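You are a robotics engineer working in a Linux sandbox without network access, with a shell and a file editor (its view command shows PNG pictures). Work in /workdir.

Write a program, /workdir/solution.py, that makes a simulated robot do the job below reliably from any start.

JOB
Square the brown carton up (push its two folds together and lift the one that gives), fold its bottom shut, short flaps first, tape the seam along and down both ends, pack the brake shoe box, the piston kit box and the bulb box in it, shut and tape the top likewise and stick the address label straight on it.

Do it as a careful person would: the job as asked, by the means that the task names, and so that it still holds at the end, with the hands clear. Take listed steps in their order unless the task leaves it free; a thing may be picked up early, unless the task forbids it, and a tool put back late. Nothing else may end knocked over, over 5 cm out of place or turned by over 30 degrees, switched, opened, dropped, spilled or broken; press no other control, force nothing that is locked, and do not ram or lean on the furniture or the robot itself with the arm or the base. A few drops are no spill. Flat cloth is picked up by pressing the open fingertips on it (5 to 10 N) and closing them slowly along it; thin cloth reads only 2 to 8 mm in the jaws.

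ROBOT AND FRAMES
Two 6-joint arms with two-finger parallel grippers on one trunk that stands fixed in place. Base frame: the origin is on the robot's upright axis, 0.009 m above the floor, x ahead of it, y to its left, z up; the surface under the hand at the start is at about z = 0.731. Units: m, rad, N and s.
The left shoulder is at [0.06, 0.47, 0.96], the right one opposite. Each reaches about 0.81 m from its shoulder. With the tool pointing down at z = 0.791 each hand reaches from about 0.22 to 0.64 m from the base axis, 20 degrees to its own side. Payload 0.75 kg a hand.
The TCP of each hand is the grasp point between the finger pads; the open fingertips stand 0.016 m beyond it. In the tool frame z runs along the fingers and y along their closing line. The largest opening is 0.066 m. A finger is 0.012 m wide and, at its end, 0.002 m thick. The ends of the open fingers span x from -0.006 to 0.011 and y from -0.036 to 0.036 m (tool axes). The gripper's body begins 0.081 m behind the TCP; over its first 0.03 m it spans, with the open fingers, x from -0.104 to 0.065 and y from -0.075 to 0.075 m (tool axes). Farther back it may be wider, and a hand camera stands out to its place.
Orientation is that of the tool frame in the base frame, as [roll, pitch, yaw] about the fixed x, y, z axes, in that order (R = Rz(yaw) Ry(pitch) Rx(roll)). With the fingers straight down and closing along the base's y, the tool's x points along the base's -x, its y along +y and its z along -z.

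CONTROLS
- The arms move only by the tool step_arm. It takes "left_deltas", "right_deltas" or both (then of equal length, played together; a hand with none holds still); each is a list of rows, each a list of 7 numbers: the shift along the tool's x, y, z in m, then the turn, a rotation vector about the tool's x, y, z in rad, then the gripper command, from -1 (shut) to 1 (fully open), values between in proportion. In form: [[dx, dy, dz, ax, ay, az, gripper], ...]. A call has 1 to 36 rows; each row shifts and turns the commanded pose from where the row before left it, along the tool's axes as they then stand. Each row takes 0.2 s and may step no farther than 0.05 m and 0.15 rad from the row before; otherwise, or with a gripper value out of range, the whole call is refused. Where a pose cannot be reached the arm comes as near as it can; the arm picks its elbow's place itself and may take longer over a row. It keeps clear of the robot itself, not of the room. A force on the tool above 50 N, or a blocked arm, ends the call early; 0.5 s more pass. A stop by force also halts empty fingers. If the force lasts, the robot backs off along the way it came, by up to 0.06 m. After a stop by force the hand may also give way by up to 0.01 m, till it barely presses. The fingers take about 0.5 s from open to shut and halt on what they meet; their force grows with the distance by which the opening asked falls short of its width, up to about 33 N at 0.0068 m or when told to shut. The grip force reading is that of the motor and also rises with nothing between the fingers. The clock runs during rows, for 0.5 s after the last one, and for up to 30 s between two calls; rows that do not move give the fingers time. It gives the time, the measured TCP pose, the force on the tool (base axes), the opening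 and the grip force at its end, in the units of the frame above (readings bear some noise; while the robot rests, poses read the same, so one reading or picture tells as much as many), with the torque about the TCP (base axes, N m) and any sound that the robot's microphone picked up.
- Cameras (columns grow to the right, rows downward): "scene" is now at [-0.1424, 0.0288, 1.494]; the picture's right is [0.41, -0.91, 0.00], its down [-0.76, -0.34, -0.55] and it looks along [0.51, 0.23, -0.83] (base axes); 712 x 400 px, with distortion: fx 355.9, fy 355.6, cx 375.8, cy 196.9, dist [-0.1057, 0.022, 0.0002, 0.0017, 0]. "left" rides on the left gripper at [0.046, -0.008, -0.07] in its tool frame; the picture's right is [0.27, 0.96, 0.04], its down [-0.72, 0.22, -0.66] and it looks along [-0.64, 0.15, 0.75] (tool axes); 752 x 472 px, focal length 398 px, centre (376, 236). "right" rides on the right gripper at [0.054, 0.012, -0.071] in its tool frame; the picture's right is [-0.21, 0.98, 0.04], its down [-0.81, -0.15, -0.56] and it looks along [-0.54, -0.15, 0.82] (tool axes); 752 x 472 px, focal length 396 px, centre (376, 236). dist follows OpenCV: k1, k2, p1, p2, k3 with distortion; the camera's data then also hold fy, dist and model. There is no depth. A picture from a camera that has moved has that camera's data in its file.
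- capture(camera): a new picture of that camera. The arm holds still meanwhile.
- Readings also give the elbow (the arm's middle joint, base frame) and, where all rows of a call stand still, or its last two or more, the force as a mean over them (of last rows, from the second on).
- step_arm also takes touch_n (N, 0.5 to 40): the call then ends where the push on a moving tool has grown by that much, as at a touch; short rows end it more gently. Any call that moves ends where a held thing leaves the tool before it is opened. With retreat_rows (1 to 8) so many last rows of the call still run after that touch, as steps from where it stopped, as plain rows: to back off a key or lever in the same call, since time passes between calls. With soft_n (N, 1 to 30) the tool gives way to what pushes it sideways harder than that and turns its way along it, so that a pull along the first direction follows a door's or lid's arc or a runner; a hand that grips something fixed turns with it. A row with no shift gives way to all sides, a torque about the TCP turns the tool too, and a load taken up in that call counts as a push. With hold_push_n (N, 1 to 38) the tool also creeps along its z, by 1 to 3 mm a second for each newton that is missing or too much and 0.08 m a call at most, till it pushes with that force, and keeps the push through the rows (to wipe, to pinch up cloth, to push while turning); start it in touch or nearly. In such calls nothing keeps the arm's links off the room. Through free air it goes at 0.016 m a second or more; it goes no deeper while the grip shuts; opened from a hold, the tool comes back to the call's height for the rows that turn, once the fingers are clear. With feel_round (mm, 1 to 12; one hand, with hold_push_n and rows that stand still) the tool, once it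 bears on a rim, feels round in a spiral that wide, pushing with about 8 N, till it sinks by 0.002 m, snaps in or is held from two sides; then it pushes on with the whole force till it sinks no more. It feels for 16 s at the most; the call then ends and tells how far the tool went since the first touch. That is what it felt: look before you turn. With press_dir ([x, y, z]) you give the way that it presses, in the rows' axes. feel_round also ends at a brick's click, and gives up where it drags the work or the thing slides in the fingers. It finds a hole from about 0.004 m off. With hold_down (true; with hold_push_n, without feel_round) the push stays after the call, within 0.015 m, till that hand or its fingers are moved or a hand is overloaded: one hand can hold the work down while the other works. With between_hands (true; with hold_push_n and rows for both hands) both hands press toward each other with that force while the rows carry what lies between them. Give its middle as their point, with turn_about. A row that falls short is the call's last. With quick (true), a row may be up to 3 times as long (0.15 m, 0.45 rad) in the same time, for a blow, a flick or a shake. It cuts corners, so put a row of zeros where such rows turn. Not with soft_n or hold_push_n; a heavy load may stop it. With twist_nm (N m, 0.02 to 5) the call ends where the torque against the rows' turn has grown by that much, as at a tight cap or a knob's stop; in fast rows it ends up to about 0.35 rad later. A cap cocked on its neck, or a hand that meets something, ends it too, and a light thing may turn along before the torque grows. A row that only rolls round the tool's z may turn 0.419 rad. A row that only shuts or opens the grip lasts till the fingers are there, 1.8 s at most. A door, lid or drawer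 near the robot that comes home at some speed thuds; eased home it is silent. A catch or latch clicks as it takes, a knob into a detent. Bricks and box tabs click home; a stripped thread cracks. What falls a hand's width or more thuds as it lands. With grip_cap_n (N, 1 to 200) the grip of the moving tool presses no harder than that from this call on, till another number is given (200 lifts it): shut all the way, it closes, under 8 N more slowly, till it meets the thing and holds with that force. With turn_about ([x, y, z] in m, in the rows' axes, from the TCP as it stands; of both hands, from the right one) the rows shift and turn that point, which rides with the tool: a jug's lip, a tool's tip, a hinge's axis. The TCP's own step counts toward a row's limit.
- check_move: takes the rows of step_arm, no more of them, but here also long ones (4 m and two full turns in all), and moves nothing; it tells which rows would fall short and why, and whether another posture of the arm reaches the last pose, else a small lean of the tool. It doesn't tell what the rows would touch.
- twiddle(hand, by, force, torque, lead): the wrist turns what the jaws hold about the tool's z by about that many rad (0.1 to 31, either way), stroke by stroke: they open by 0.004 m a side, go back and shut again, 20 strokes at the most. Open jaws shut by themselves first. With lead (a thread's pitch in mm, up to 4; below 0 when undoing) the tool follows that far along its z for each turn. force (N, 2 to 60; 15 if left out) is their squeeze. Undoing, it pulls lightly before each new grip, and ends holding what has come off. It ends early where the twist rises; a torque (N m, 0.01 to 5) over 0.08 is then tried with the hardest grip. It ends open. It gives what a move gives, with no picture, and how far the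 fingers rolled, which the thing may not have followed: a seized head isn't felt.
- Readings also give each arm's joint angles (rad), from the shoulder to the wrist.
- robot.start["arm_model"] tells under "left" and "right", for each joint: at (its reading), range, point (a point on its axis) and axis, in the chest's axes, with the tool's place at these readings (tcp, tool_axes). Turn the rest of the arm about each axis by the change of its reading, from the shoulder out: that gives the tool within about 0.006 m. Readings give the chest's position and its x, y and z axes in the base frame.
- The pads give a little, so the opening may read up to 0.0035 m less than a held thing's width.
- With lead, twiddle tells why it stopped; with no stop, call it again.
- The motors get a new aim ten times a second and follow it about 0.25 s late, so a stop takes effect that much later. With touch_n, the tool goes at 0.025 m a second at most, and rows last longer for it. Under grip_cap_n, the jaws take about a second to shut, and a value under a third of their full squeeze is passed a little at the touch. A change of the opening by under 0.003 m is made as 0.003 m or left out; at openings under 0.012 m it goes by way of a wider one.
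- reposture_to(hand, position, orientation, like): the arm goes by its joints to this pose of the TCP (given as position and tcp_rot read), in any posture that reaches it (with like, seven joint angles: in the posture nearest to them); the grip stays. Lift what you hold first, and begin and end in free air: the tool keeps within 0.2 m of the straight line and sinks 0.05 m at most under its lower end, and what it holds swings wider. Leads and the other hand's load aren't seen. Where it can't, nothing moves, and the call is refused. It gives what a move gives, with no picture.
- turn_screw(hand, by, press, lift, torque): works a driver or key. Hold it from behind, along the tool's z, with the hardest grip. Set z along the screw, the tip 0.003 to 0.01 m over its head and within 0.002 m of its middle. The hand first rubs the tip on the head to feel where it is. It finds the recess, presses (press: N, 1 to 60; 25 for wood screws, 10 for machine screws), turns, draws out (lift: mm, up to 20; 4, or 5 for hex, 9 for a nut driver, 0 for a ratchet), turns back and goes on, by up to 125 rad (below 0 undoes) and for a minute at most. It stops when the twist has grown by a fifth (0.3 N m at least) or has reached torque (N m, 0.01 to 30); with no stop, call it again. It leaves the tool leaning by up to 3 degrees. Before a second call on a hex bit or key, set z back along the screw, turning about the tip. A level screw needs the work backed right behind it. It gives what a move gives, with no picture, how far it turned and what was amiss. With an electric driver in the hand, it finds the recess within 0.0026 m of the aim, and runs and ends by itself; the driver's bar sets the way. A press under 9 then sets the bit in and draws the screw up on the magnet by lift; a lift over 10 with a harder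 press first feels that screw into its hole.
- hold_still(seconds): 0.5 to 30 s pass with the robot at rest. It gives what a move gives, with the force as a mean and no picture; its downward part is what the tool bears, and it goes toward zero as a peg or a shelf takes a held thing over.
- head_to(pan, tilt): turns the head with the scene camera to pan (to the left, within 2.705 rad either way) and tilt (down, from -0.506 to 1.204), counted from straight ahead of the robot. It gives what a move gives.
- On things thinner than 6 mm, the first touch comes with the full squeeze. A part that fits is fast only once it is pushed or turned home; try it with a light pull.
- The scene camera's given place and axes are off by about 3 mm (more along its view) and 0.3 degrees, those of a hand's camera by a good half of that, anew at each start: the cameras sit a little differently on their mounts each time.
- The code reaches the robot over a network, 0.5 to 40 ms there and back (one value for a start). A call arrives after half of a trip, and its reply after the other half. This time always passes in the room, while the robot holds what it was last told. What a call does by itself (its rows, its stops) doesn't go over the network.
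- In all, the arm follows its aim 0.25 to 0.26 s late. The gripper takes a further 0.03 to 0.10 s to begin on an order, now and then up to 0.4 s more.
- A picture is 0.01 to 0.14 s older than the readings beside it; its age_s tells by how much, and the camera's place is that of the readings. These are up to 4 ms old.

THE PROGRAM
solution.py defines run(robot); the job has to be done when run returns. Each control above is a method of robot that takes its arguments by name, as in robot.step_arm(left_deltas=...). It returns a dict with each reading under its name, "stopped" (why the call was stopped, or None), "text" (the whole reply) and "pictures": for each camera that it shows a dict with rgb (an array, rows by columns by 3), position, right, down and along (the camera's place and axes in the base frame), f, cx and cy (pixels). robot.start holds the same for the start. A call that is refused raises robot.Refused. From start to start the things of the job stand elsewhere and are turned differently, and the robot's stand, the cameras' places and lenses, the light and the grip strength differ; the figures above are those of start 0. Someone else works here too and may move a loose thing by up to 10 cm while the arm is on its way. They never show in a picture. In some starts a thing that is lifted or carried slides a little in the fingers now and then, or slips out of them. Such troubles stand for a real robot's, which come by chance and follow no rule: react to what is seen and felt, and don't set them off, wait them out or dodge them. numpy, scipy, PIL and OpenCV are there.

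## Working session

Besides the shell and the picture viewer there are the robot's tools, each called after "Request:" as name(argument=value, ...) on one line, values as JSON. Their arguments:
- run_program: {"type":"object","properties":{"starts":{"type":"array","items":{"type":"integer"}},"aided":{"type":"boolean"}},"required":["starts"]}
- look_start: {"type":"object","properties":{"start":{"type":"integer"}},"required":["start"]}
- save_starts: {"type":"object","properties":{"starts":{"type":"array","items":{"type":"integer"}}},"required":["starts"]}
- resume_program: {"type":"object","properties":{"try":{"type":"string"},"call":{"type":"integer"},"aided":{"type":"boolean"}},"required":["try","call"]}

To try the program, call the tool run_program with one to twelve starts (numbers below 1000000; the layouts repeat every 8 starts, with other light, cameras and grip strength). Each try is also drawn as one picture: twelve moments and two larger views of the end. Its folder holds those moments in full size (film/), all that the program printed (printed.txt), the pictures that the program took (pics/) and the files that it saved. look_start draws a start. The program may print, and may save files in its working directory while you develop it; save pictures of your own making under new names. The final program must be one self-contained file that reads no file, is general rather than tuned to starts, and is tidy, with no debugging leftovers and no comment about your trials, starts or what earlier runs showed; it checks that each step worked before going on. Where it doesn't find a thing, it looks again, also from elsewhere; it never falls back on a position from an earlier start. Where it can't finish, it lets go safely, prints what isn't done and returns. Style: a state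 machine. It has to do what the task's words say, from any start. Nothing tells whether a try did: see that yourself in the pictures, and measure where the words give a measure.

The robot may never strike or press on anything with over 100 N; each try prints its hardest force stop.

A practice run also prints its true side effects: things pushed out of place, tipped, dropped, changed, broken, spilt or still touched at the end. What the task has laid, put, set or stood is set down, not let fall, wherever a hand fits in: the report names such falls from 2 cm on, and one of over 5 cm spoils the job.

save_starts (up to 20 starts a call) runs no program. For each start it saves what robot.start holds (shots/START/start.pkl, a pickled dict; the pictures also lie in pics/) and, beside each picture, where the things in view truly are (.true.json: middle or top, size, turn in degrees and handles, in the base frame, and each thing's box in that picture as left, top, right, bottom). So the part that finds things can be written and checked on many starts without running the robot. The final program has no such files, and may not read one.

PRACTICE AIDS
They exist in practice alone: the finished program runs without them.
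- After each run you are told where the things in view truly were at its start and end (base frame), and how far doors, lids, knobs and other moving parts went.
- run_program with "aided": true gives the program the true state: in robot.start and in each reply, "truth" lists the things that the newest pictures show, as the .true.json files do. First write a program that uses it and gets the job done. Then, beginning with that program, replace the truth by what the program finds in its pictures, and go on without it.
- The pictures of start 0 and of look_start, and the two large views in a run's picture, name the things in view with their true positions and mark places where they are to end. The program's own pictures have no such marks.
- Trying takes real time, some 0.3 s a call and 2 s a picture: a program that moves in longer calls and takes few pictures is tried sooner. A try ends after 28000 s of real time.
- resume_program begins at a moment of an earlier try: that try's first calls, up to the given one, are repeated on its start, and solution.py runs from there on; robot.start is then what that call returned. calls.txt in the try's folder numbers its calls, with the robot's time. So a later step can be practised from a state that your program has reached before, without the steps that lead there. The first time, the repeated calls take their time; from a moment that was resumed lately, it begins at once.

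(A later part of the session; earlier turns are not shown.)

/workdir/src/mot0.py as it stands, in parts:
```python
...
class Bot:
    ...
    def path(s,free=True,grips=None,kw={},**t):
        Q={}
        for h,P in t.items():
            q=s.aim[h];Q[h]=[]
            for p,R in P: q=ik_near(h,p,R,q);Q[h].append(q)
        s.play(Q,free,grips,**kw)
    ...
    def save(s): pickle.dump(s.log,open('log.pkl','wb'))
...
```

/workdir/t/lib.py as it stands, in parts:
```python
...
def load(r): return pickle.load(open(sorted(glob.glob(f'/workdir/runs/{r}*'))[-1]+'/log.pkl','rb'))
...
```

View /workdir/runs/178_start146/film.png

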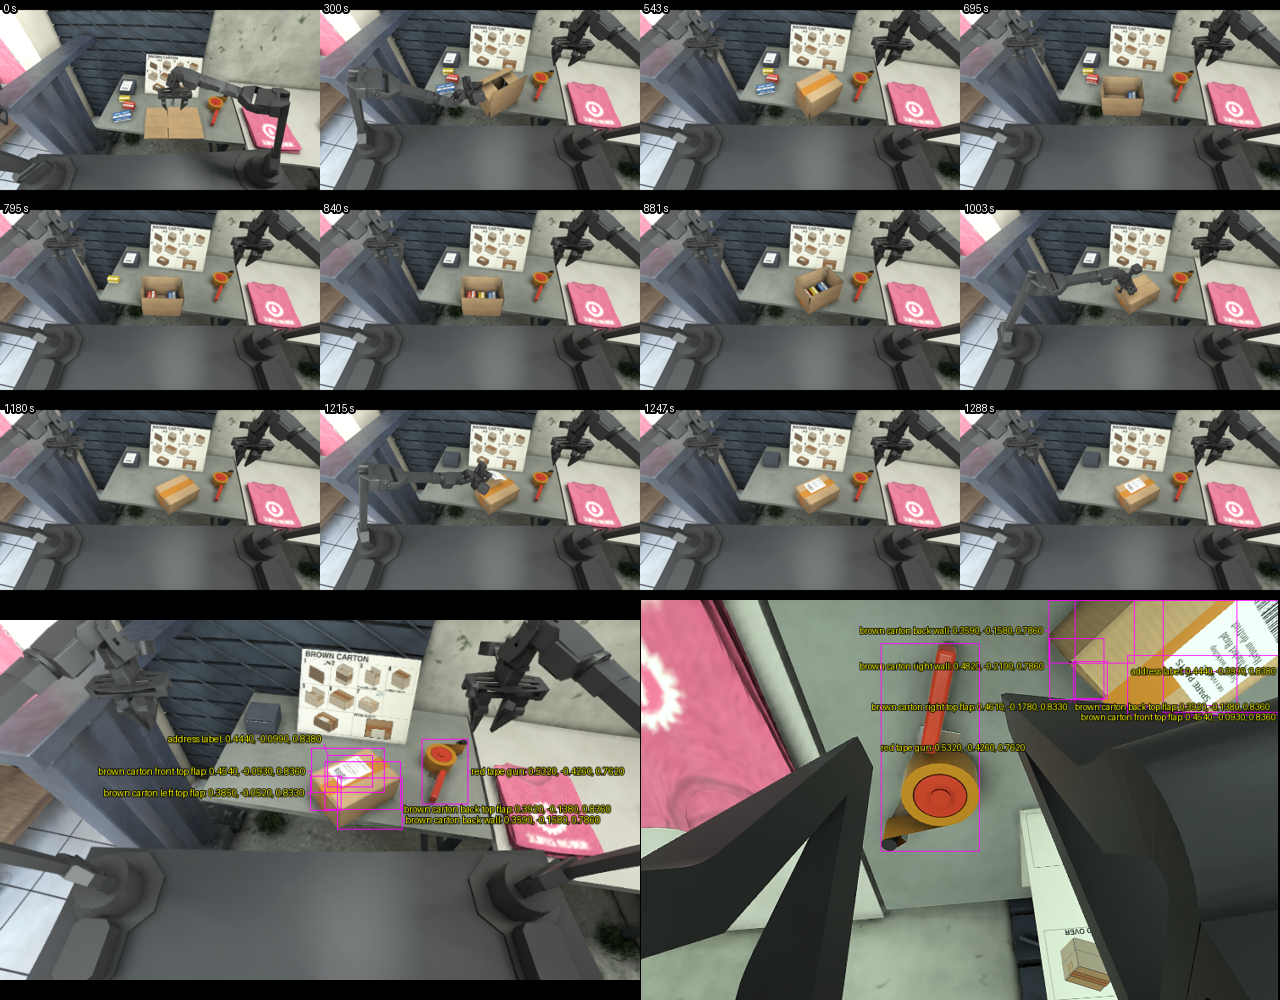

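```bash
cd /workdir && sed -n 1,330p p/d_job.py
```

```text
# ---------------------------------------------------------------- the job

PARK = {hand: Pose(vec(0.33, -0.35 * SIDE[hand], 1.12), axes(-Z, -X)) for hand in HANDS}
VIEWPOINTS = ((0, 55, 0, 0.36), (-35, 55, 10, 0.3), (-30, 65, 80, 0.3), (0, 75, 130, 0.3), (20, 60, 60, 0.22), (35, 55, -10, 0.3),
              (30, 65, -80, 0.3), (0, 75, -130, 0.3), (-20, 60, -60, 0.22))
STAND_PLACE = ((0.395, 0.021), (-0.115, 0.03), (rad(-59), 0.05))
FOLDING_DRIFT = vec(0.002, -0.005, 0, rad(3))
WORK_PLACE = ((0.4, 0.018), (-0.12, 0.03), (rad(-59), 0.03))
REST_PLACE = ((0.38, 0.05), (-0.08, 0.08), (rad(-75), 0.2))
PACK_PLACE = ((0.35, 0.05), (-0.04, 0.06), (rad(-90), 0.17))
FOLD_SPANS = ((0, 0.053), (0.01, 0.036), (-0.01, 0.036), (0.018, 0.02), (-0.018, 0.02))
SHIFTING = (0, 13, 13, 0.033), (0, 13, 13, 0)
GUN_ALOFT = rad([0, 0, 70, 0, 110])
WRIST_FLIP = rad([[4, 8, 65, 111, 107, -68], [4, 8, 65, 90, 12, -91], [4, 8, 65, 90, -12, -91], [10, -5, 96, 27, -17, -27]])
CREASED = (48, 87, 40, 87)
SQUEEZE, CROSSING, MOST_DROOP_DEG, ROLLER_DRIFT = 13, 0.23, 50, 0.01
GUN_SPARE = 0.088  # with less reach to spare, the shoulder cannot lift the tape gun
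SAFE_FORCE = 40  # the reading includes the joints' friction, and the robot stops at 50 N
STEPS = ('square the carton up', 'shut and tape the bottom', 'pack the boxes', 'shut and tape the top', 'stick the label on')
SHUTTING = ('true_up', 'fold_short', 'fold_far', 'fold_near', 'hold_flaps', 'take_gun', 'check_tape')
TAPING = ('right_gun', 'tape', 'lift_gun', 'put_gun', 'fetch_gun')
PACKING = ('pick_box', 'free_box', 'fetch_box', 'place_box')
STEP_BACK = {**dict.fromkeys(SHUTTING, 'check_place'), **dict.fromkeys(TAPING, 'check_gun'), **dict.fromkeys(PACKING, 'check_box'),
             'square': 'check_square', 'check_gun': 'fetch_gun', 'lay_label': 'find_label', 'check_label': 'find_label'}


def clamp(middle, yaw, roll_deg, dips_deg, clearance, gap=0.043):
    """Both hands' fingertips on the end walls; they hold only while the dips stay under about 16 degrees."""
    along = level(yaw)
    up, poses = turn(along, rad(roll_deg)) @ Z, {}
    for hand, dip in zip(HANDS, rad(dips_deg)):
        inward = -SIDE[hand] * along
        spot = middle - inward * (LENGTH / 2 + CARD + clearance + 0.006 * abs(sin(dip)))
        poses[hand] = fingertips(spot, axes(inward * cos(dip) - up * sin(dip), -up), gap)
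    return poses


def pinch(carton, hand, side, angle_deg, gap=None):
    """The hand at its own end of a long flap that stands at that angle."""
    flap = carton.flap(side, rad(angle_deg))
    inward = -SIDE[hand] * carton.R[:, 0]
    R = axes(inward * cos(rad(22)) - flap.R[:, 2] * sin(rad(22)), -flap.R[:, 2])
    return fingertips(flap.at(0, 0, 0.048) - inward * (LENGTH / 2 - 0.022), R, gap)


def on_edge(flap, R):
    """The shut hand with the back of its lower finger on a flap's edge."""
    return Pose(flap.at(0, -CARD / 2, FLAP) + R @ vec(0.007, 0.0065 * np.sign(R[2, 1]), -0.003), R, 0)


def on_near_flap(carton, angle_deg, off=0.0):
    R = axes(dipped(carton.R[:, 1], 45 + angle_deg / 7), -carton.R[:, 0])
    return fingertips(carton.flap(NEAR, rad(angle_deg)).at(0.026, -CARD / 2 - off, 0.056), R, 0)


def on_far_flap(carton, angle_deg, off=0.0, gap=0.0, lean_deg=14):
    """The left hand's far finger on the far flap; as the jaws open, the other one passes over the seam."""
    u, flap = carton.R[:, 0], carton.flap(FAR, rad(angle_deg))
    R = turn(u, rad(-lean_deg)) @ axes(dipped(u, 62), -Z)
    return fingertips(flap.at(0.05, -CARD / 2 - off, 0.049), R, gap, x=0.009, y=gap / 2 + 0.001)


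def gun_grip(gun, gap=None, hold=GUN_PICK):
    """The right hand on the handle, a little askew if the wrist could not turn far enough otherwise."""
    grip = Pose(gun.p, gun.R) @ hold
    return roomiest('right', [Pose(grip.p, turn(Z, skew) @ grip.R, gap) for skew in rad([0, 4, -4, 8, -8])], [])


def gun_raised(gun, share, hold):
    """The way up from the table: an arc about the gun's head, which may stay down as it swivels in the jaws, then straight on."""
    angle, arm = min(1.6 * share ** 2, rad(MOST_DROOP_DEG)), GUN_ROLLER[0] - GUN_PIVOT[0]
    return gun_grip(gun, None, hold).moved(arm * (gun.R[:, 0] * (1 - cos(angle)) + Z * (sin(angle) + 1.6 * share ** 2 - angle)))


def gun_laying(gun, way):
    """The right hand's poses, from above the gun till clear of it, as it rolls a gun that stands on edge past its balance."""
    grip = Pose(gun.at(-0.08, -0.017, 0), axes(-Z, way * gun.R[:, 0]), 0.054)
    rolled = [Pose(grip.p + (gun.R[:, 2] * 0.03 + Z * 0.004) * s, turn(gun.R[:, 0], rad(45) * s) @ grip.R) for s in (0.5, 1)]
    return [grip.back(0.14), grip, *rolled, rolled[1].back(0.08)]


def gun_at(lid, along, height, lean_deg):
    """The gun's pose for a place of the roller, leaning the way it travels; at steep leans it tilts to keep the wrist off the deck."""
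    lid = lid @ nudge(vec(0, 0, 0, -rad(np.interp(lean_deg, [50, 70], [0, 6])), 0, 0), -Z * 0.035)
    R = lid.R @ turn(Y, -rad(lean_deg)) @ np.column_stack([-Z, X, -Y])
    return Pose(lid.at(along, 0, height) - R @ GUN_ROLLER, R)


def gun_beside(carton, droop, off=0.0, up=0.0):
    """The right hand with the gun's side against the carton's right end, if the gun droops by that share of the most it can."""
    wall = Pose(carton.at(LENGTH / 2 + CARD + GUN_THICKNESS / 2 + off, -0.04, 0), turn(Z, rad(84)) @ carton.R)
    return gun_at(wall, 0, up, 10) @ swivel(-rad(MOST_DROOP_DEG + 15) * droop) @ GUN_GRIP


def steepest_lean(arms, lid, height):
    """The farther the handle leans at the left end, the less the roller's push pries the jaws open."""
    def margin(lean_deg):
        pose = gun_at(lid, -LENGTH / 2 - CARD - ROLLER_RADIUS, height, lean_deg) @ GUN_GRIP
        off_deck = min(room('right', hand, []) for hand in (pose, arms.as_read('right', pose)))
        return min(0.005, off_deck - 0.005, spare_reach('right', pose) - GUN_SPARE)

    return max(range(86, 58, -1), key=margin)


def steady(lid, up):
    """The left hand near the lid's far corner, out of the gun's way."""
    away = lid.R @ level(rad(126))
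    return fingertips(lid.at(-0.065, 0.054, up), axes(dipped(-away, 48), np.cross(Z, away)), 0)


def on_label(field, along, up=0.0):
    return fingertips(field.at(along, 0, up), axes(dipped(-field.R[:, 0], 64), -Z), 0.04, x=0.009)


def viewing(hand, target, aside_deg, dip_deg, roll_deg, away):
    """The hand pose from which its camera sees a target above the fingers."""
    sight = dipped(level(heading(target - SHOULDER[hand]) + SIDE[hand] * rad(aside_deg)), dip_deg)
    R = turn(sight, SIDE[hand] * rad(roll_deg)) @ axes(sight, -Z) @ turn(Y, rad(28))
    return Pose(target - sight * away - R @ vec(0.05, 0, -0.07), R, WIDE)


def box_grip(box, way, lean_deg, from_end, bite, dip_deg):
    """The left hand across a box, dipped along it one way or the other and leaning toward the robot."""
    (length, width, height), along = box.size, box.R[:, 0] * way * np.sign(box.R[:, 0] @ level(rad(-80)))
    lean = rad(lean_deg) * np.sign(np.cross(Z, along) @ (box.p - SHOULDER['left']))
    jut = (bite + width / 2 * abs(sin(lean))) * np.tan(lean)
    top = Pose(box.p + along * (length / 2 - from_end) + Z * height, turn(along, lean))
    gap = width * cos(lean) + abs(jut) + 0.016
    return top @ fingertips(-Z * bite - np.cross(Z, along) * jut / 2, axes(dipped(along, dip_deg), -along), min(gap, WIDE), x=0)


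def best_box_grip(box, blocks):
    """The room for the first grip that has enough, its manner, and whether the box can be packed with it."""
    packing = [(way, lean, *box.hold) for lean in range(0, 7 if box.size[1] > 0.048 else 13, 2) for way in (1, -1)]
    by_end = [(way, lean, box.size[0] - 0.022, 0.013, dip) for lean in range(0, 29, 2) for dip in (65, 80, 55, 45) for way in (1, -1)]

    def margin(manner):
        grip = box_grip(box, *manner)
        return min(0.001, room('left', grip, blocks), spare_reach('left', grip.back(0.1)) - 0.006)

    best = max(packing + by_end, key=margin)
    return margin(best), best, best in packing


def behind_box(box, way, across, aside_deg, dip_deg):
    """The shut left hand at the end from which it pushes a box one way or the other."""
    (length, width, height), outward = box.size, level(heading(box.p - SHOULDER['left']) + rad(aside_deg))
    return fingertips(box.at(-way * (length / 2 + 0.018), across * width, height - 0.014), axes(dipped(outward, dip_deg), -outward), 0)


def box_slot(carton, slot, box, height):
    """The left hand with a box at a height over its place: slots 1 and -1 are at the carton's ends, 0 between them."""
    w, (from_end, bite, dip_deg) = carton.R[:, 1], box.hold
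    lowered = np.interp(height, [0.075, CROSSING], [1, 0])
    lean, aside, across = mix((rad(12), -0.03, 0.012), (rad(18) * slot, 0.059 * slot, 0.069 - from_end), lowered)
    spot = carton.at(aside, across, 0.009 - HEIGHT / 2 + height + box.size[2] - bite + abs(sin(lean)) * box.size[1] / 2)
    return fingertips(spot, turn(w, -lean) @ axes(dipped(w, dip_deg), -w), x=0)


class Job:
    """A state machine: each state is a method that does one step, checks it and names the next state."""

    def __init__(self, robot):
        self.arms = Arms(robot)
        self.eyes = Eyes(robot, self.arms)
        self.state = 'survey'
        self.upright = self.taped = False
        self.table = self.carton = self.gun = self.label = None
        self.boxes, self.other_stances, self.fold_height = [], [], 0.003
        self.gun_place = self.taken_at = self.set_at = None
        self.failed, self.troubles, self.box_tries, self.steps_done = None, Counter(), Counter(), 0

    def run(self):
        while self.state != 'done':
            checkpoint(self)  #D
            try:
                self.state = getattr(self, self.state)()
            except (Trouble, self.arms.robot.Refused) as trouble:
                print(f'{self.state}: {trouble}')
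                note(f'TROUBLE {trouble}')  #D
                self.troubles[self.state] += 1
                self.failed = self.failed if self.state == 'recover' else self.state
                self.state = 'recover' if self.troubles['recover'] < 4 else 'give_up'
        checkpoint(self)  #D

    def recover(self):
        """Frees and parks the hands, and goes back far enough to try the failed step again."""
        arms, clear = self.arms, PARK['left'].p[2] - 0.08
        has_gun = arms.gap['right'] == 0 and arms.width('right') > 0.015
        if self.failed in ('fold_far', 'fold_near'):
            arms.jaws('left', 0.03)
        if has_gun and self.failed in ('tape', 'lift_gun') and self.held_gun().R[1, 2] < -0.95:
            self.lift_gun()
        for hand, laden in (('right', has_gun), ('left', self.taken_at)):
            arms.withdraw(hand, 0 if laden else 0.04, clear + 0.08 * bool(laden))
            if not laden:
                arms.swing(**{hand: arms.aim[hand] * (0.3, 1, 1, 1, 1, 1)})
        if has_gun:
            self.put_gun()
        arms.swing(**PARK)
        if self.failed not in ('lay_label', 'rub_label', 'check_label'):
            self.let_go()
        return STEP_BACK.get(self.failed, self.failed) if self.troubles[self.failed] < 5 else 'give_up'

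    def let_go(self):
        """Puts what the left hand holds back where it was taken, and opens the hand."""
        arms, grip, self.taken_at = self.arms, self.taken_at, None
        if grip and arms.gap['left'] == 0 and (arms.width('left') > 0.02 or not self.boxes):
            grip = replace(grip, gap=None)
            arms.swing(left=grip.back(0.05).moved(Z * 0.06))
            arms.line(0.008, left=grip)
            arms.jaws('left', arms.width('left') + 0.014)
            arms.line(left=grip.back(0.09))
            arms.swing(left=PARK['left'])
        arms.jaws('left', WIDE)

    def give_up(self):
        with suppress(Trouble, self.arms.robot.Refused):
            self.let_go()
        print('Not done: ' + '; '.join(STEPS[self.steps_done:]))
        return 'done'

    def look(self):
        self.carton = self.eyes.follow(self.carton, *self.other_stances)
        return self.carton

    def inspect(self, hand, thing, away=0.24):
        """Looks at a thing closely with a hand's camera."""
        poses = [viewing(hand, thing.p, 0, dip_deg, 0, away) for dip_deg in (70, 60, 50, 40, 33)]
        self.arms.swing(**{hand: roomiest(hand, poses, self.blocks() + self.carton.blocks(), 0.02)})
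        return self.eyes.follow(thing, camera=hand)

    def rests_on(self, hand, pose):
        miss = self.arms.pose(hand).p - pose.p
        return abs(miss[2]) < 0.006 and norm(miss) < 0.02

    def held_gun(self):
        """The gun in the right hand, in the frame of the carton's lid."""
        return self.carton.lid().inverse() @ self.arms.pose('right') @ GUN_GRIP.inverse()

    def label_lies(self, within, within_deg):
        field, view = self.look().label_field(), self.eyes.view()
        label, share = refine(view, search(view, LaidLabel(field.p, field.R), range(-9, 10, 3), 0.04))
        log('  laid', I_(1000 * (label.p - field.p)), deg(heading(field.R.T @ label.R[:, 0])), share)  #D
        return share > label.likeness and label.near(field, within, within_deg)

    def blocks(self, but=None):
        return [block for thing in (self.gun, self.label, *self.boxes) if thing is not but for block in thing.blocks()]

    def slide_room(self, box, goal):
        """The least room for a box on its straight way to a goal."""
        blocks = self.blocks(but=box) + self.carton.blocks()
        way = {s: box.solids()[0] + (goal.p - box.p) * s for s in (0.2, 0.4, 0.6, 0.8, 1)}
        margins = [min(distance(hull, block), distance(block, hull)) + 0.008 * (1 - s) for s, hull in way.items() for block in blocks]
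        return min(*margins, (goal.p - self.table.p) @ self.table.R[:, 0] - 0.05)

    def survey(self):
        arms, eyes = self.arms, self.eyes
        eyes.face(attempt=self.troubles['survey'])
        for hand in HANDS:
            arms.take_up(hand)
        arms.swing(**PARK)
        views = [eyes.view()]
        carton = find_carton(views[0])
        for hand in HANDS:
            for viewpoint in VIEWPOINTS:
                pose = viewing(hand, carton.at(SIDE[hand] * 0.06, 0, 0), *viewpoint)
                if spare_reach(hand, pose) > 0.02 and joint_room(best_posture(hand, [pose])) > 0.1:
                    arms.swing(**{hand: pose})
                    views.append(eyes.view(hand))
            arms.swing(**{hand: PARK[hand]})
        views.append(eyes.view())
        self.carton, shares = eyes.calibrate(views, carton)
        log('shares', I_(np.array(shares) * 100))  #D
        require(min(shares[0], shares[-1], np.median(shares)) > 0.55, 'the pictures of the flat carton do not agree')
        eyes.face()
        self.table, self.gun, self.label, self.boxes = eyes.find_rest(self.carton)
        return 'square'

    def square(self):
        """Pushes the folds together, lifts the right one and takes it well past upright, since the card springs back."""
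        arms, carton, blocks = self.arms, self.look(), self.blocks()
        u, foot = carton.R[:, 0], carton.wall(NEAR).at(0, -CARD / 2, 0)
        start = max(2, round(deg(carton.shape[0]))) + 0.7
        sliding, most_brace = (max(34, start), 78), 12

        def at_fold(hand, along, height, tilt_deg, aside, gap):
            outward = SIDE[hand] * u
            spot = foot + outward * LENGTH / 2 + u * along + np.cross(Z, u) * aside + Z * height
            return fingertips(spot, axes(dipped(-outward, 90 - tilt_deg), outward), gap, x=-0.004)

        spans = {hand: max(FOLD_SPANS, key=lambda span: min(0.003, room(hand, at_fold(hand, along, 0.008, 22, *span), blocks)))
                 for hand, along in zip(HANDS, (-0.005, WIDTH + 0.005))}
        first_tilt = max(range(18, 33, 2),
                         key=lambda tilt_deg: min(0.018, spare_reach('left', at_fold('left', 0, 0, tilt_deg, *spans['left']))))

        def left(angle_deg, slide, off=0.0, up=0.0):
            along = np.interp(angle_deg, sliding, [-0.005, slide])
            height = np.interp(angle_deg, [18, 34, 50, 100], [0.003, 0.014, 0.017, 0.022])
            tilt_deg = np.interp(angle_deg, [20, 44, 65, 102], [first_tilt, max(30, first_tilt), 37, 57])
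            return at_fold('left', along - off, height + up, tilt_deg, *spans['left'])

        def right(angle_deg, slide, off=0.0, up=0.0):
            along, height = WIDTH * level(rad(angle_deg))[:2] + 0.002 * level(rad(angle_deg / 2))[:2]
            along += np.interp(angle_deg, sliding, [-0.008, slide])
            height += np.interp(angle_deg, [10, 40], [self.fold_height, CARD])
            tilt_deg = np.interp(angle_deg, [60, 90, 105, 135], [25, 10, 0, -12]) - np.interp(off, [0, 0.011], [0, 5])
            return at_fold('right', along + off, height + up, tilt_deg, *spans['right'])

        def margin(slide):
            return min(0.005, room('left', left(78, slide), []), room('left', left(102, slide, 0.012), blocks),
                       room('right', right(135, slide), []))

        slide = max([*np.arange(0.06, 0.151, 0.01), 0.04, 0.02, 0], key=margin)
        log(spans, slide, first_tilt)  #D

        def opened(angle_deg, share=1.0, hands=HANDS, behind=0.0):
            angle = rad(angle_deg)
            push = share * np.interp(angle_deg, [12, 24, 50], [20, 10, 7])
            force = -u * (push * cos(angle) + 1.5 * sin(angle)) - Z * push * sin(angle)
            brace = u * min(most_brace, -force @ u) - Z * np.interp(angle_deg, [15, 26], [5 + 6 * share, 0])
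            poses = {'left': (left(angle_deg, slide), brace), 'right': (right(angle_deg, slide - behind), force)}
            return {hand: arms.pressing(hand, *poses[hand]) for hand in hands}

        arms.swing(left=[left(start, 0, 0, 0.08), left(102, slide)], right=right(start, 0, 0.011, 0.07))
        self.eyes.confirm(carton)
        arms.line(0.01, left(start, 0), right(start, 0, 0.011), rest=2)
        arms.line(0.005, **opened(start, 0, ['left']))
        self.other_stances = [carton.varied(vec(*u * slide, 0, angle - carton.shape[0], 0, 0, 0, 0, 0)) for angle in rad([25, 50, 83])]
        up = 0
```

```bash
cd /workdir && ls runs/178_start146/pics | head -80; sed -n 28,70p runs/178_start146/calls.txt
```

```text
000_left.json
000_left.png
000_right.json
000_right.png
000_scene.json
000_scene.png
042_scene.json
042_scene.png
044_left.json
044_left.png
047_left.json
047_left.png
049_left.json
049_left.png
052_left.json
052_left.png
056_left.json
056_left.png
058_left.json
058_left.png
061_left.json
061_left.png
065_right.json
065_right.png
067_right.json
067_right.png
070_right.json
070_right.png
072_right.json
072_right.png
075_right.json
075_right.png
077_right.json
077_right.png
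080_right.json
080_right.png
082_right.json
082_right.png
085_right.json
085_right.png
087_scene.json
087_scene.png
089_scene.json
089_scene.png
090_scene.json
090_scene.png
091_scene.json
091_scene.png
092_scene.json
092_scene.png
093_scene.json
093_scene.png
094_scene.json
094_scene.png
095_scene.json
095_scene.png
097_scene.json
097_scene.png
123_scene.json
123_scene.png
124_scene.json
124_scene.png
125_scene.json
125_scene.png
130_scene.json
130_scene.png
146_scene.json
146_scene.png
147_scene.json
147_scene.png
162_scene.json
162_scene.png
164_scene.json
164_scene.png
175_scene.json
175_scene.png
189_scene.json
189_scene.png
204_scene.json
204_scene.png
28 33.1 s step_arm
29 35.8 s step_arm
30 37.2 s step_arm
31 38.3 s head_to
32 39.0 s reposture_to
33 39.8 s reposture_to
34 40.9 s step_arm
35 40.9 s capture
36 44.2 s step_arm
37 44.3 s capture
38 46.7 s step_arm
39 46.7 s capture
40 50.0 s step_arm
41 50.1 s capture
42 51.8 s step_arm
43 51.9 s capture
44 56.5 s step_arm
45 60.8 s step_arm
46 60.8 s capture
47 64.2 s step_arm
48 64.2 s capture
49 66.0 s step_arm
50 66.0 s capture
51 73.8 s step_arm
52 75.7 s step_arm
53 75.8 s capture
54 78.3 s step_arm
55 78.4 s capture
56 81.3 s step_arm
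57 81.4 s capture
58 83.1 s step_arm
59 83.2 s capture
60 87.3 s step_arm
61 87.3 s capture
62 91.5 s step_arm
63 91.5 s capture
64 94.5 s step_arm
65 94.5 s capture
66 96.3 s step_arm
67 96.3 s capture
68 100.5 s step_arm
69 100.5 s capture
70 104.5 s step_arm
```

```bash
cd /workdir && cat runs/178_start146/pics/000_left.json | head -40; python3 - <<'E'
from PIL import Image
ims=[Image.open(f'runs/178_start146/pics/000_{c}.png').convert('RGB') for c in ('scene','left')]+[Image.open('runs/178_start146/film/00_0s.png').convert('RGB'),Image.open('runs/178_start146/pics/042_scene.png').convert('RGB')]
W=Image.new('RGB',(1424,872))
for i,im in enumerate(ims):
    W.paste(im.resize((712,436)),((i%2)*712,(i//2)*436))
W.save('t/a.png')
E
for s in 140 141 142 143 144 145 146 147 148 149 150 151; do python3 -c "
import json
a=json.load(open('runs/178_start$s/pics/000_left.json'));b=json.load(open('runs/178_start$s/pics/000_right.json'))
print($s,$s%8,a.get('position'),b.get('position'))"; done
```

```text
{"position": [0.18, 0.6678, 1.1119], "right": [-0.1846, 0.9815, 0.0515], "down": [0.8394, 0.1302, 0.5277], "along": [0.5112, 0.1406, -0.8479], "f": 438.3, "cx": 376.0, "cy": 236.0, "age_s": 0.026}140 4 [0.3298, 0.1663, 1.0808] [0.2698, -0.1287, 1.0685]
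141 5 [0.322, 0.1907, 1.0822] [0.2215, -0.0794, 1.1278]
142 6 [0.3833, 0.5046, 1.1825] [0.2746, -0.1344, 1.1287]
143 7 [0.2782, 0.1342, 1.0817] [0.3316, -0.1513, 1.0381]
144 0 [0.3135, 0.188, 1.093] [0.2788, -0.1278, 1.1201]
145 1 [0.3383, 0.4025, 1.1296] [0.2362, 0.0393, 1.0314]
146 2 [0.18, 0.6678, 1.1119] [0.2948, -0.0755, 1.0675]
147 3 [0.3201, 0.2817, 1.0391] [0.2446, -0.0071, 1.1263]
148 4 [0.2116, 0.6493, 1.2479] [0.284, -0.097, 1.1168]
149 5 [0.305, 0.2151, 1.151] [0.2863, -0.1046, 1.1082]
150 6 [0.2605, 0.1559, 1.1415] [0.2869, -0.0954, 1.088]
151 7 [0.2691, 0.133, 1.0933] [0.2811, -0.0943, 1.0901]
```

View /workdir/t/a.png

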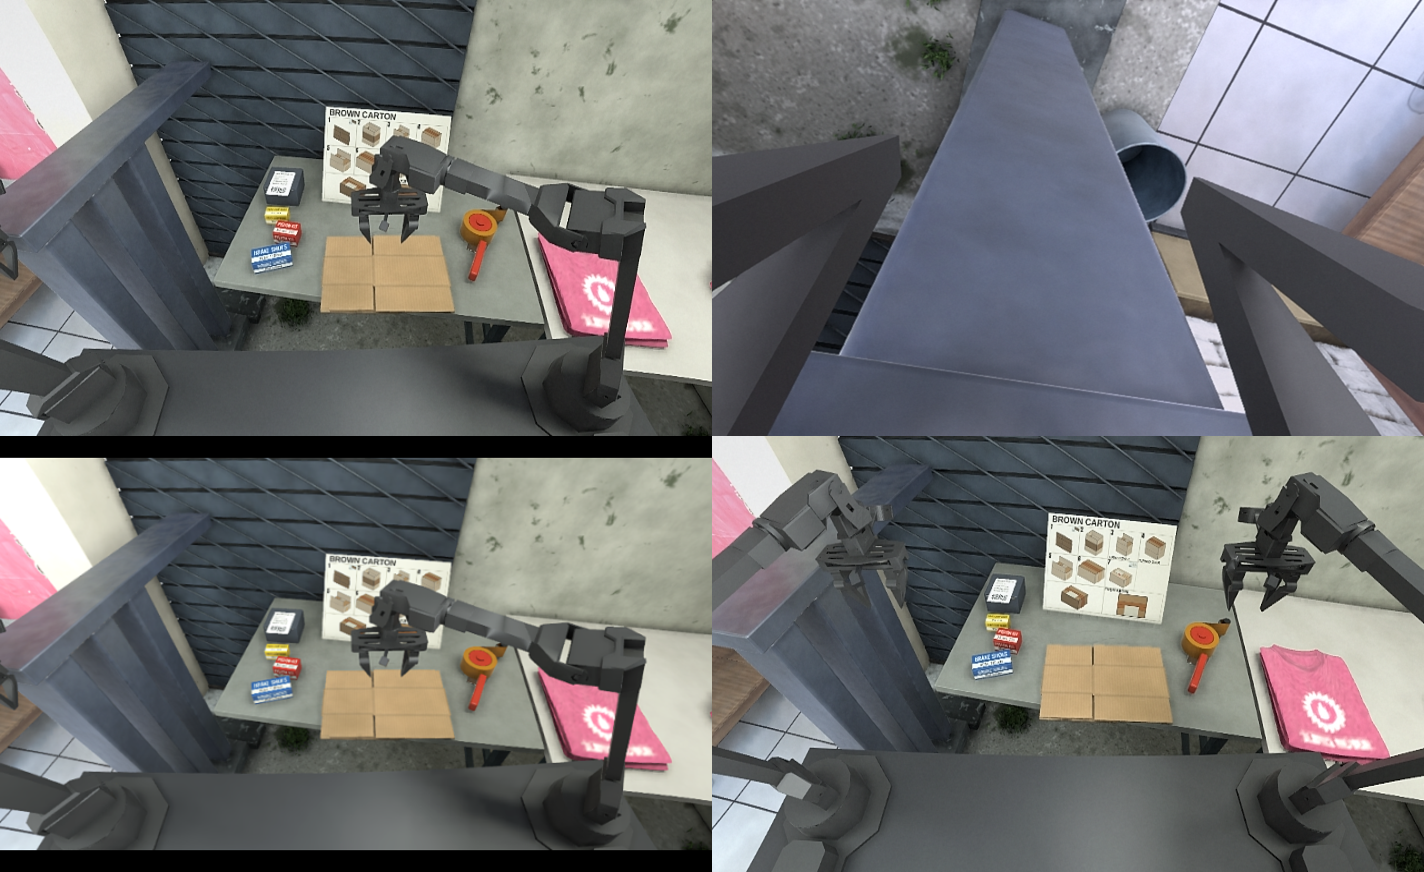

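```bash
cd /workdir && cat p/a_geom.py
```

```text
"""Erects, packs, tapes and labels a carton with two arms. Units: m, rad, N; names ending in _deg hold degrees."""
from collections import Counter, namedtuple
from contextlib import suppress
from dataclasses import dataclass, replace
from functools import cache
from itertools import product

import cv2
import numpy as np
from scipy.ndimage import gaussian_filter1d, map_coordinates, maximum_filter1d
from scipy.optimize import minimize
from scipy.spatial import ConvexHull
from scipy.spatial.transform import Rotation

# ---------------------------------------------------------------- geometry

rad, deg, sin, cos, norm = np.radians, np.degrees, np.sin, np.cos, np.linalg.norm
X, Y, Z = np.eye(3)


def vec(*values):
    return np.array(values, float)


def unit(v):
    return v / norm(v)


def turn(axis, angle):
    x, y, z = axis
    k = np.array([[0, -z, y], [z, 0, -x], [-y, x, 0]])
    return np.eye(3) + sin(angle) * k + (1 - cos(angle)) * k @ k


def from_rotvec(v):
    angle = norm(v)
    return turn(v / angle, angle) if angle > 1e-12 else np.eye(3)


def to_rotvec(R):
    return Rotation.from_matrix(R).as_rotvec()


def wrap(angle, period=2 * np.pi):
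    return (angle + period / 2) % period - period / 2


def heading(v):
    return np.arctan2(v[1], v[0])


def level(angle):
    return vec(cos(angle), sin(angle), 0)


def axes(z, x):
    """Tool axes with the fingers along z and the camera on the side of x."""
    z = unit(z)
    x = unit(x - z * (x @ z))
    return np.column_stack([x, np.cross(z, x), z])


def dipped(direction, dip_deg):
    """A level direction, tipped downward."""
    return direction * cos(rad(dip_deg)) - Z * sin(rad(dip_deg))


def mix(a, b, s):
    return [x + (y - x) * s for x, y in zip(a, b)]


@dataclass
class Pose:
    """A frame in the base frame; for a hand, gap is the opening of its jaws (None leaves them)."""
    p: np.ndarray
    R: np.ndarray
    gap: float = None

    def at(self, x, y, z):
        return self.p + self.R @ vec(x, y, z)

    def __matmul__(self, local):
        return replace(local, p=self.at(*local.p), R=self.R @ local.R)

    def inverse(self):
        return Pose(-self.R.T @ self.p, self.R.T)

    def moved(self, shift):
        return replace(self, p=self.p + shift)

    def back(self, distance):
        return self.moved(-self.R[:, 2] * distance)

    def toward(self, other, s):
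        return Pose(self.p + (other.p - self.p) * s, self.R @ from_rotvec(to_rotvec(self.R.T @ other.R) * s), other.gap)


def nudge(change, pivot=np.zeros(3)):
    """A shift by change[:3] and a turn about a pivot by change[3:]."""
    R = from_rotvec(change[3:])
    return Pose(change[:3] + pivot - R @ pivot, R)


def fingertips(point, R, gap=None, x=0.004, y=0.0):
    """The hand pose that puts the spot (x, y) of the fingers' end plane on a point."""
    return Pose(point - R @ vec(x, y, 0.016), R, gap)


class Trouble(Exception):
    """A step did not work."""


def require(condition, trouble):
    if not condition:
        raise Trouble(trouble)


# ---------------------------------------------------------------- arms

HANDS = ('left', 'right')
SIDE = {'left': -1.0, 'right': 1.0}
SHOULDER = {'left': vec(0.06, 0.47, 0.96), 'right': vec(0.06, -0.47, 0.96)}
UPPER_ARM, FOREARM, HAND, ELBOW_CRANK = 0.30586, 0.3, 0.19974, 0.196
JOINT_LOW = vec(-3.054, -1.815, 0.035, -3.054, -1.8326, -3.054)
JOINT_HIGH = vec(3.054, 1.2217, 3.1067, 3.054, 2.199, 3.054)
JOINT_FRICTION, FRICTION_PER_SAG = vec(0.0026, 0.0055, 0.0035, 0.0018, 0.0034, 0.0036), vec(0, 0.57, 0.6, 0.2, 0, 0)
JOINT_SAG, LOAD_SAG = vec(0, 0.05, 0.021, 0.11, 0.07, 0), vec(0, 0.0057, 0.0027, 0.019, 0.0095, 0.057)
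JOINT_STIFFNESS = vec(160, 280, 330, 40, 160, 20)
WIDE = 0.066


def forward(hand, q):
    s = SIDE[hand]
    base = turn(Z, s * q[0])
    forearm = base @ turn(Y, q[1] + q[2])
    R = forearm @ turn(Z, s * q[3]) @ turn(Y, q[4]) @ turn(Z, s * q[5])
    upper = base @ vec(sin(q[1] + ELBOW_CRANK), 0, cos(q[1] + ELBOW_CRANK))
    return Pose(SHOULDER[hand] + upper * UPPER_ARM + forearm[:, 2] * FOREARM + R[:, 2] * HAND, R)


def joint_torques(hand, q, lever, force):
    """The torques that exert a force at a point given in the tool's axes."""
    point = forward(hand, q).at(*lever)
    return np.array([force @ (forward(hand, q + step).at(*lever) - point) for step in np.eye(6) * 1e-5]) / 1e-5


def spare_reach(hand, pose):
    return UPPER_ARM + FOREARM - norm(pose.at(0, 0, -HAND) - SHOULDER[hand])


def postures(hand, pose):
    """The two sets of joint angles that reach a pose: wrist bent one way or the other."""
    require(spare_reach(hand, pose) > 0, f'the {hand} hand cannot reach that far')
    s, wrist = SIDE[hand], pose.at(0, 0, -HAND) - SHOULDER[hand]
    bend = np.arccos((wrist @ wrist - UPPER_ARM ** 2 - FOREARM ** 2) / (2 * UPPER_ARM * FOREARM))
    lift = np.arctan2(norm(wrist[:2]), wrist[2]) - np.arctan2(FOREARM * sin(bend), UPPER_ARM + FOREARM * cos(bend))
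    M = (turn(Z, heading(wrist)) @ turn(Y, lift + bend)).T @ pose.R
    arm = [s * heading(wrist), lift - ELBOW_CRANK, bend + ELBOW_CRANK]
    a, b, c = s * heading(M[:, 2]), np.arccos(np.clip(M[2, 2], -1, 1)), s * np.arctan2(M[2, 1], -M[2, 0])
    return vec(*arm, a, b, c), vec(*arm, wrap(a + np.pi), -b, wrap(c + np.pi))


def joint_room(q):
    return np.min(np.minimum(q - JOINT_LOW, JOINT_HIGH - q))


def joint_path(hand, q, poses):
    path = []
    for pose in poses:
        q = q + min((wrap(option - q) for option in postures(hand, pose)), key=lambda change: np.abs(change).sum())
        path.append(q)


def best_posture(hand, poses):
    """Joint angles at the first pose from which the others are followed farthest from the joints' ends."""
    poses = poses[:1] + [a.toward(b, s / 6) for a, b in zip(poses, poses[1:]) for s in range(1, 7)]

    def merit(q):
        return min(joint_room(joint_path(hand, q, poses)), 0.5) - 0.05 * abs(q[3])
    return max(postures(hand, poses[0]), key=merit)


class Arms:
    """Moves both arms, allowing for friction, sag, the offsets of the joints' readings and how each arm sits on the trunk."""

    def __init__(self, robot):
        self.robot = robot
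        self.reply = robot.start
        self.offset, self.lead = ({hand: np.zeros(6) for hand in HANDS} for _ in range(2))
        self.seat = {hand: nudge(np.zeros(6)) for hand in HANDS}
        self.aim = {hand: self.joints(hand) for hand in HANDS}
        self.sent = {hand: forward(hand, self.reading(hand)) for hand in HANDS}
        self.gap = {hand: WIDE for hand in HANDS}
        self.load = {hand: (np.zeros(3), 0) for hand in HANDS}
        self.sounds = Counter()

    def reading(self, hand):
        return np.delete(self.reply[hand + '_joint angles'], 2)

    def joints(self, hand):
        return self.reading(hand) + self.offset[hand]

    def pose(self, hand):
        return self.seat[hand] @ forward(hand, self.joints(hand))

    def goal(self, hand):
        return self.seat[hand] @ forward(hand, self.aim[hand])

    def as_read(self, hand, pose):
        """Where the robot takes its hand to be at a pose; by that it keeps the hand off its own body."""
        return replace(forward(hand, self.path(hand, [pose])[0] - self.offset[hand]), gap=pose.gap)

    def path(self, hand, poses):
        return joint_path(hand, self.aim[hand], [self.seat[hand].inverse() @ pose for pose in poses])

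    def solids(self, hand):
        return [solid(self.seat[hand], 0, 1, part) for part in arm_solids(hand, self.joints(hand), self.width(hand))]

    def lag(self, hand):
        """How far the hand stays behind its goal, as when it presses on something."""
        return self.goal(hand).p - self.pose(hand).p

    def width(self, hand):
        return self.reply[hand + '_gripper_width']

    def pressing(self, hand, pose, force, point=None):
        """The goal at which the soft arm, stopped at that pose, presses with that force at a point."""
        q = self.path(hand, [pose])[0]
        lever = vec(0.004, 0, 0.016) if point is None else pose.R.T @ (point - pose.p)
        return replace(self.seat[hand] @ forward(hand, q + joint_torques(hand, q, lever, force) / JOINT_STIFFNESS), gap=pose.gap)

    def sag(self, hand, q):
        lever, weight = self.load[hand]
        return JOINT_SAG * joint_torques(hand, q, (0, 0, -0.14), Z) + LOAD_SAG * joint_torques(hand, q, lever, Z * weight)

    def command(self, hand):
        """The joint readings to ask for so that the arm comes to rest on its aim."""
        asked = self.aim[hand] - self.offset[hand] + self.lead[hand] + self.sag(hand, self.aim[hand])
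        return np.clip(asked, JOINT_LOW + 0.02, JOINT_HIGH - 0.02)

    def reposture(self, hand, q):
        """Goes to joint angles by the robot's own planner, which also sets the commanded pose outright."""
        self.aim[hand], self.lead[hand] = q, np.zeros(6)
        asked = self.command(hand)
        pose = self.sent[hand] = forward(hand, asked)
        self.reply = self.robot.reposture_to(hand=hand, position=pose.p.tolist(), like=np.insert(asked, 2, 0).tolist(),
                                             orientation=Rotation.from_matrix(pose.R).as_euler('xyz').tolist())

    def take_up(self, hand):
        """Takes up the command where the arm stands."""
        try:
            self.reposture(hand, self.joints(hand))
        except self.robot.Refused:
            self.sent[hand] = forward(hand, self.reading(hand))

    def follow(self, paths, gaps=None, **options):
        """Plays joint paths of equal length."""
        rows = {hand: [] for hand in paths}
        for i in range(min(map(len, paths.values()))):
            goals, pieces = {}, 1
            for hand, path in paths.items():
                friction = JOINT_FRICTION + FRICTION_PER_SAG * np.abs(self.sag(hand, path[i]))
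                pull = self.lead[hand] + (path[i] - self.aim[hand]) * friction / 0.001
                self.lead[hand], self.aim[hand] = np.clip(pull, -friction, friction), path[i]
                if gaps and gaps[hand][i] is not None:
                    self.gap[hand] = gaps[hand][i]
                a, b = self.sent[hand], forward(hand, self.command(hand))
                pieces = max(pieces, 1 + int(max(norm(b.p - a.p) / 0.045, norm(to_rotvec(a.R.T @ b.R)) / 0.14)))
                goals[hand] = b
            for hand, goal in goals.items():
                for left in range(pieces, 0, -1):
                    a, b = self.sent[hand], self.sent[hand].toward(goal, 1 / left)
                    row = [*a.R.T @ (b.p - a.p), *to_rotvec(a.R.T @ b.R), min(1, 2 * self.gap[hand] / WIDE - 1)]
                    rows[hand].append([float(value) for value in row])
                    self.sent[hand] = b
        count = min(map(len, rows.values()))
        for part in np.array_split(np.arange(count), -(-count // 36)):
            deltas = {hand + '_deltas': [rows[hand][i] for i in part] for hand in rows}
            self.reply = self.robot.step_arm(**deltas, **options)
            self.sounds.update(str(self.reply.get('heard')).split(', '))
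            stopped = self.reply['stopped']
            if stopped or 'out of reach' in self.reply['text']:
                for hand in HANDS if stopped else rows:
                    self.take_up(hand)
                require(not stopped, stopped)
                return

    def swing(self, **targets):
        """Moves through free air by the joints. A target is joint angles, a pose, or a list of the poses to come."""
        ends, count = {}, 1
        for hand, target in targets.items():
            target = [target] if isinstance(target, Pose) else target
            if isinstance(target, list):
                self.gap[hand] = self.gap[hand] if target[0].gap is None else target[0].gap
                target = best_posture(hand, [self.seat[hand].inverse() @ pose for pose in target])
            start = self.aim[hand]
            if start[4] * target[4] < 0:
                straight, bend = start + (target - start) * start[4] / (start[4] - target[4]), np.eye(6)[4] * np.sign(start[4]) * 0.2
                self.swing(**{hand: straight + bend})
                self.reposture(hand, straight - bend)
            change = np.abs(target - self.aim[hand]) / vec(0.07, 0.08, 0.1, 0.13, 0.13, 0.13)
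            ends[hand], count = target, max(count, 1 + int(change.max()))
        shares = [*np.arange(1, count + 1) / (count + 0.3), 1, 1]
        self.follow({hand: [self.aim[hand] + (end - self.aim[hand]) * s for s in shares] for hand, end in ends.items()})

    def sweep(self, poses_at, count, rest=1, **options):
        """Follows poses_at(s), a pose for each moving hand, as s goes from 0 to 1."""
        steps = [poses_at(min(1, i / count)) for i in range(1, count + rest + 1)]
        poses = {hand: [step[hand] for step in steps] for hand in steps[0]}
        self.follow({hand: self.path(hand, poses[hand]) for hand in poses},
                    {hand: [pose.gap for pose in poses[hand]] for hand in poses}, **options)

    def line(self, step=0.015, left=None, right=None, **options):
        ends = {hand: (self.goal(hand), pose) for hand, pose in zip(HANDS, (left, right)) if pose}
        count = 1 + int(max(max(norm(b.p - a.p) / step, norm(to_rotvec(a.R.T @ b.R)) / 0.08) for a, b in ends.values()))
        self.sweep(lambda s: {hand: a.toward(b, s) for hand, (a, b) in ends.items()}, count, **options)

    def jaws(self, hand, gap, force=200):
        self.load[hand] = (np.zeros(3), 0)
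        self.follow({hand: [self.aim[hand]] * 4}, {hand: [gap] * 4}, grip_cap_n=force)
        return self.width(hand)

    def feel_down(self, hand, steps):
        """Lowers a hand by small steps till it stays behind, and gives the height of its fingertips."""
        free_lag = self.lag(hand)[2]
        for _ in range(steps):
            self.line(0.004, rest=2, **{hand: self.goal(hand).moved(-Z * 0.003)})
            if self.lag(hand)[2] < free_lag - 0.002:
                break
        return self.pose(hand).at(0, 0, 0.016)[2]

    def withdraw(self, hand, back, clear):
        """Draws a hand back along its fingers and up to a clear height, nearer to its shoulder if it must."""
        start = self.pose(hand).back(back)
        for share in (0, 0.25, 0.5, 1):
            pose = start.moved(Z * share * max(0, clear - start.p[2]))
            inward = unit(SHOULDER[hand] - pose.at(0, 0, -HAND))
            pose = pose.moved(inward * max(0, 0.025 - spare_reach(hand, pose)))
            if joint_room(self.path(hand, [pose])) > 0:
                self.line(0.012, **{hand: pose})
        while self.goal(hand).p[2] < clear - 0.03 and self.aim[hand][1] > -0.5:
            self.swing(**{hand: self.aim[hand] - vec(0, 0.15, 0, 0, 0, 0)})
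```

```bash
cd /workdir; ls shots | wc -l; python3 - <<'E'
import glob,json,pickle,os,numpy as np
rows={}
for d in glob.glob('shots/*'):
    try:
        s=pickle.load(open(d+'/start.pkl','rb'))
        n=int(os.path.basename(d))
        rows[n]=(s['left_position'],s['right_position'],s['left_joint angles'],s['right_joint angles'])
    except Exception as e: pass
print(len(rows))
L=np.array([r[0] for r in rows.values()]);R=np.array([r[1] for r in rows.values()])
print('left',L.min(0),L.max(0));print('right',R.min(0),R.max(0))
for n,r in sorted(rows.items(),key=lambda kv:(kv[0]%8,kv[0])):
    if r[0][1]>0.38 or r[1][1]<-0.38 or r[1][1]>0.03 or r[0][1]<0.05: print(n,n%8,np.round(r[0],2),np.round(r[1],2),np.round(np.degrees(r[2])),np.round(np.degrees(r[3])))
E
```

```text
96
96
left [0.2579 0.0877 0.9542] [0.4531 0.6539 1.1114]
right [ 0.265  -0.2207  0.9416] [0.429  0.0258 1.0794]
1 1 [0.44 0.4  1.01] [0.29 0.03 0.98] [10.  6.  0. 92. -0. 83. 10.] [ 65.  45.   0.  36.   0. 100.  65.]
9 1 [0.37 0.47 1.07] [0.29 0.02 0.99] [ 1. -9.  0. 98. -0. 91.  1.] [ 65.  43.   0.  37.   0. 101.  65.]
3009 1 [0.35 0.4  1.01] [ 0.35 -0.01  0.96] [ 14.  -9.   0. 110.  -0.  80.  14.] [58. 45.  0. 40.  0. 96. 58.]
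3017 1 [0.35 0.4  1.04] [0.35 0.02 0.96] [ 13. -10.   0. 104.  -0.  86.  13.] [ 59.  55.   0.  22.   0. 105.  59.]
3033 1 [0.42 0.4  1.07] [ 0.35 -0.02  0.98] [11.  3.  0. 85. -0. 93. 11.] [57. 41.  0. 44.  0. 96. 57.]
3049 1 [0.33 0.41 1.03] [ 0.35 -0.02  0.96] [ 12. -16.   0. 111.  -0.  84.  12.] [57. 39.  0. 50.  0. 91. 57.]
3057 1 [0.36 0.45 0.98] [ 0.35 -0.03  0.96] [  4.  -8.   0. 114.  -0.  75.   4.] [56. 37.  0. 54.  0. 90. 56.]
3073 1 [0.37 0.41 1.01] [0.29 0.02 0.96] [ 11.  -6.   0. 108.  -0.  79.  11.] [65. 42.  0. 46.  0. 93. 65.]
3011 3 [0.37 0.39 1.05] [ 0.29 -0.03  1.04] [ 14.  -7.   0. 100.   0.  88.  13.] [ 62.  30.   0.  51.   0. 100.  62.]
3019 3 [0.37 0.41 0.99] [ 0.29 -0.01  1.07] [ 11.  -6.   0. 111.   0.  76.  10.] [ 63.  46.   0.  15.   0. 119.  63.]
3027 3 [0.4  0.44 0.98] [ 0.35 -0.03  1.04] [  5.   0.   0. 106.   0.  74.   4.] [ 56.  43.   0.  28.   0. 109.  56.]
3062 6 [0.26 0.65 1.11] [ 0.39 -0.22  0.99] [-43. -15.   0.  96.   0. 100. -43.] [37. 13.  0. 86.  0. 82. 37.]
```

```bash
cd /workdir && python3 - <<'E'
import pickle,numpy as np
from PIL import Image,ImageDraw
W=Image.new('RGB',(1424,1600))
import glob,os
best={}
for d in glob.glob('shots/*'):
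    n=int(os.path.basename(d)); s=pickle.load(open(d+'/start.pkl','rb'))
    pan=s['head pan, tilt'][0]
    if n%8 not in best or pan>best[n%8][0]: best[n%8]=(pan,n,s)
for k in range(8):
    pan,n,s=best[k]
    im=Image.fromarray(np.array(s['pictures']['scene']['rgb'],np.uint8)); ImageDraw.Draw(im).text((5,5),f'L{k} start {n} pan {pan}',fill=(255,255,0))
    W.paste(im,((k%2)*712,(k//2)*400)); print(k,n,pan)
W.save('t/a.png')
E
```

```text
0 0 0.421
1 3017 0.663
2 3058 0.457
3 3019 0.621
4 3036 0.332
5 3069 0.417
6 3014 0.335
7 15 0.295
```

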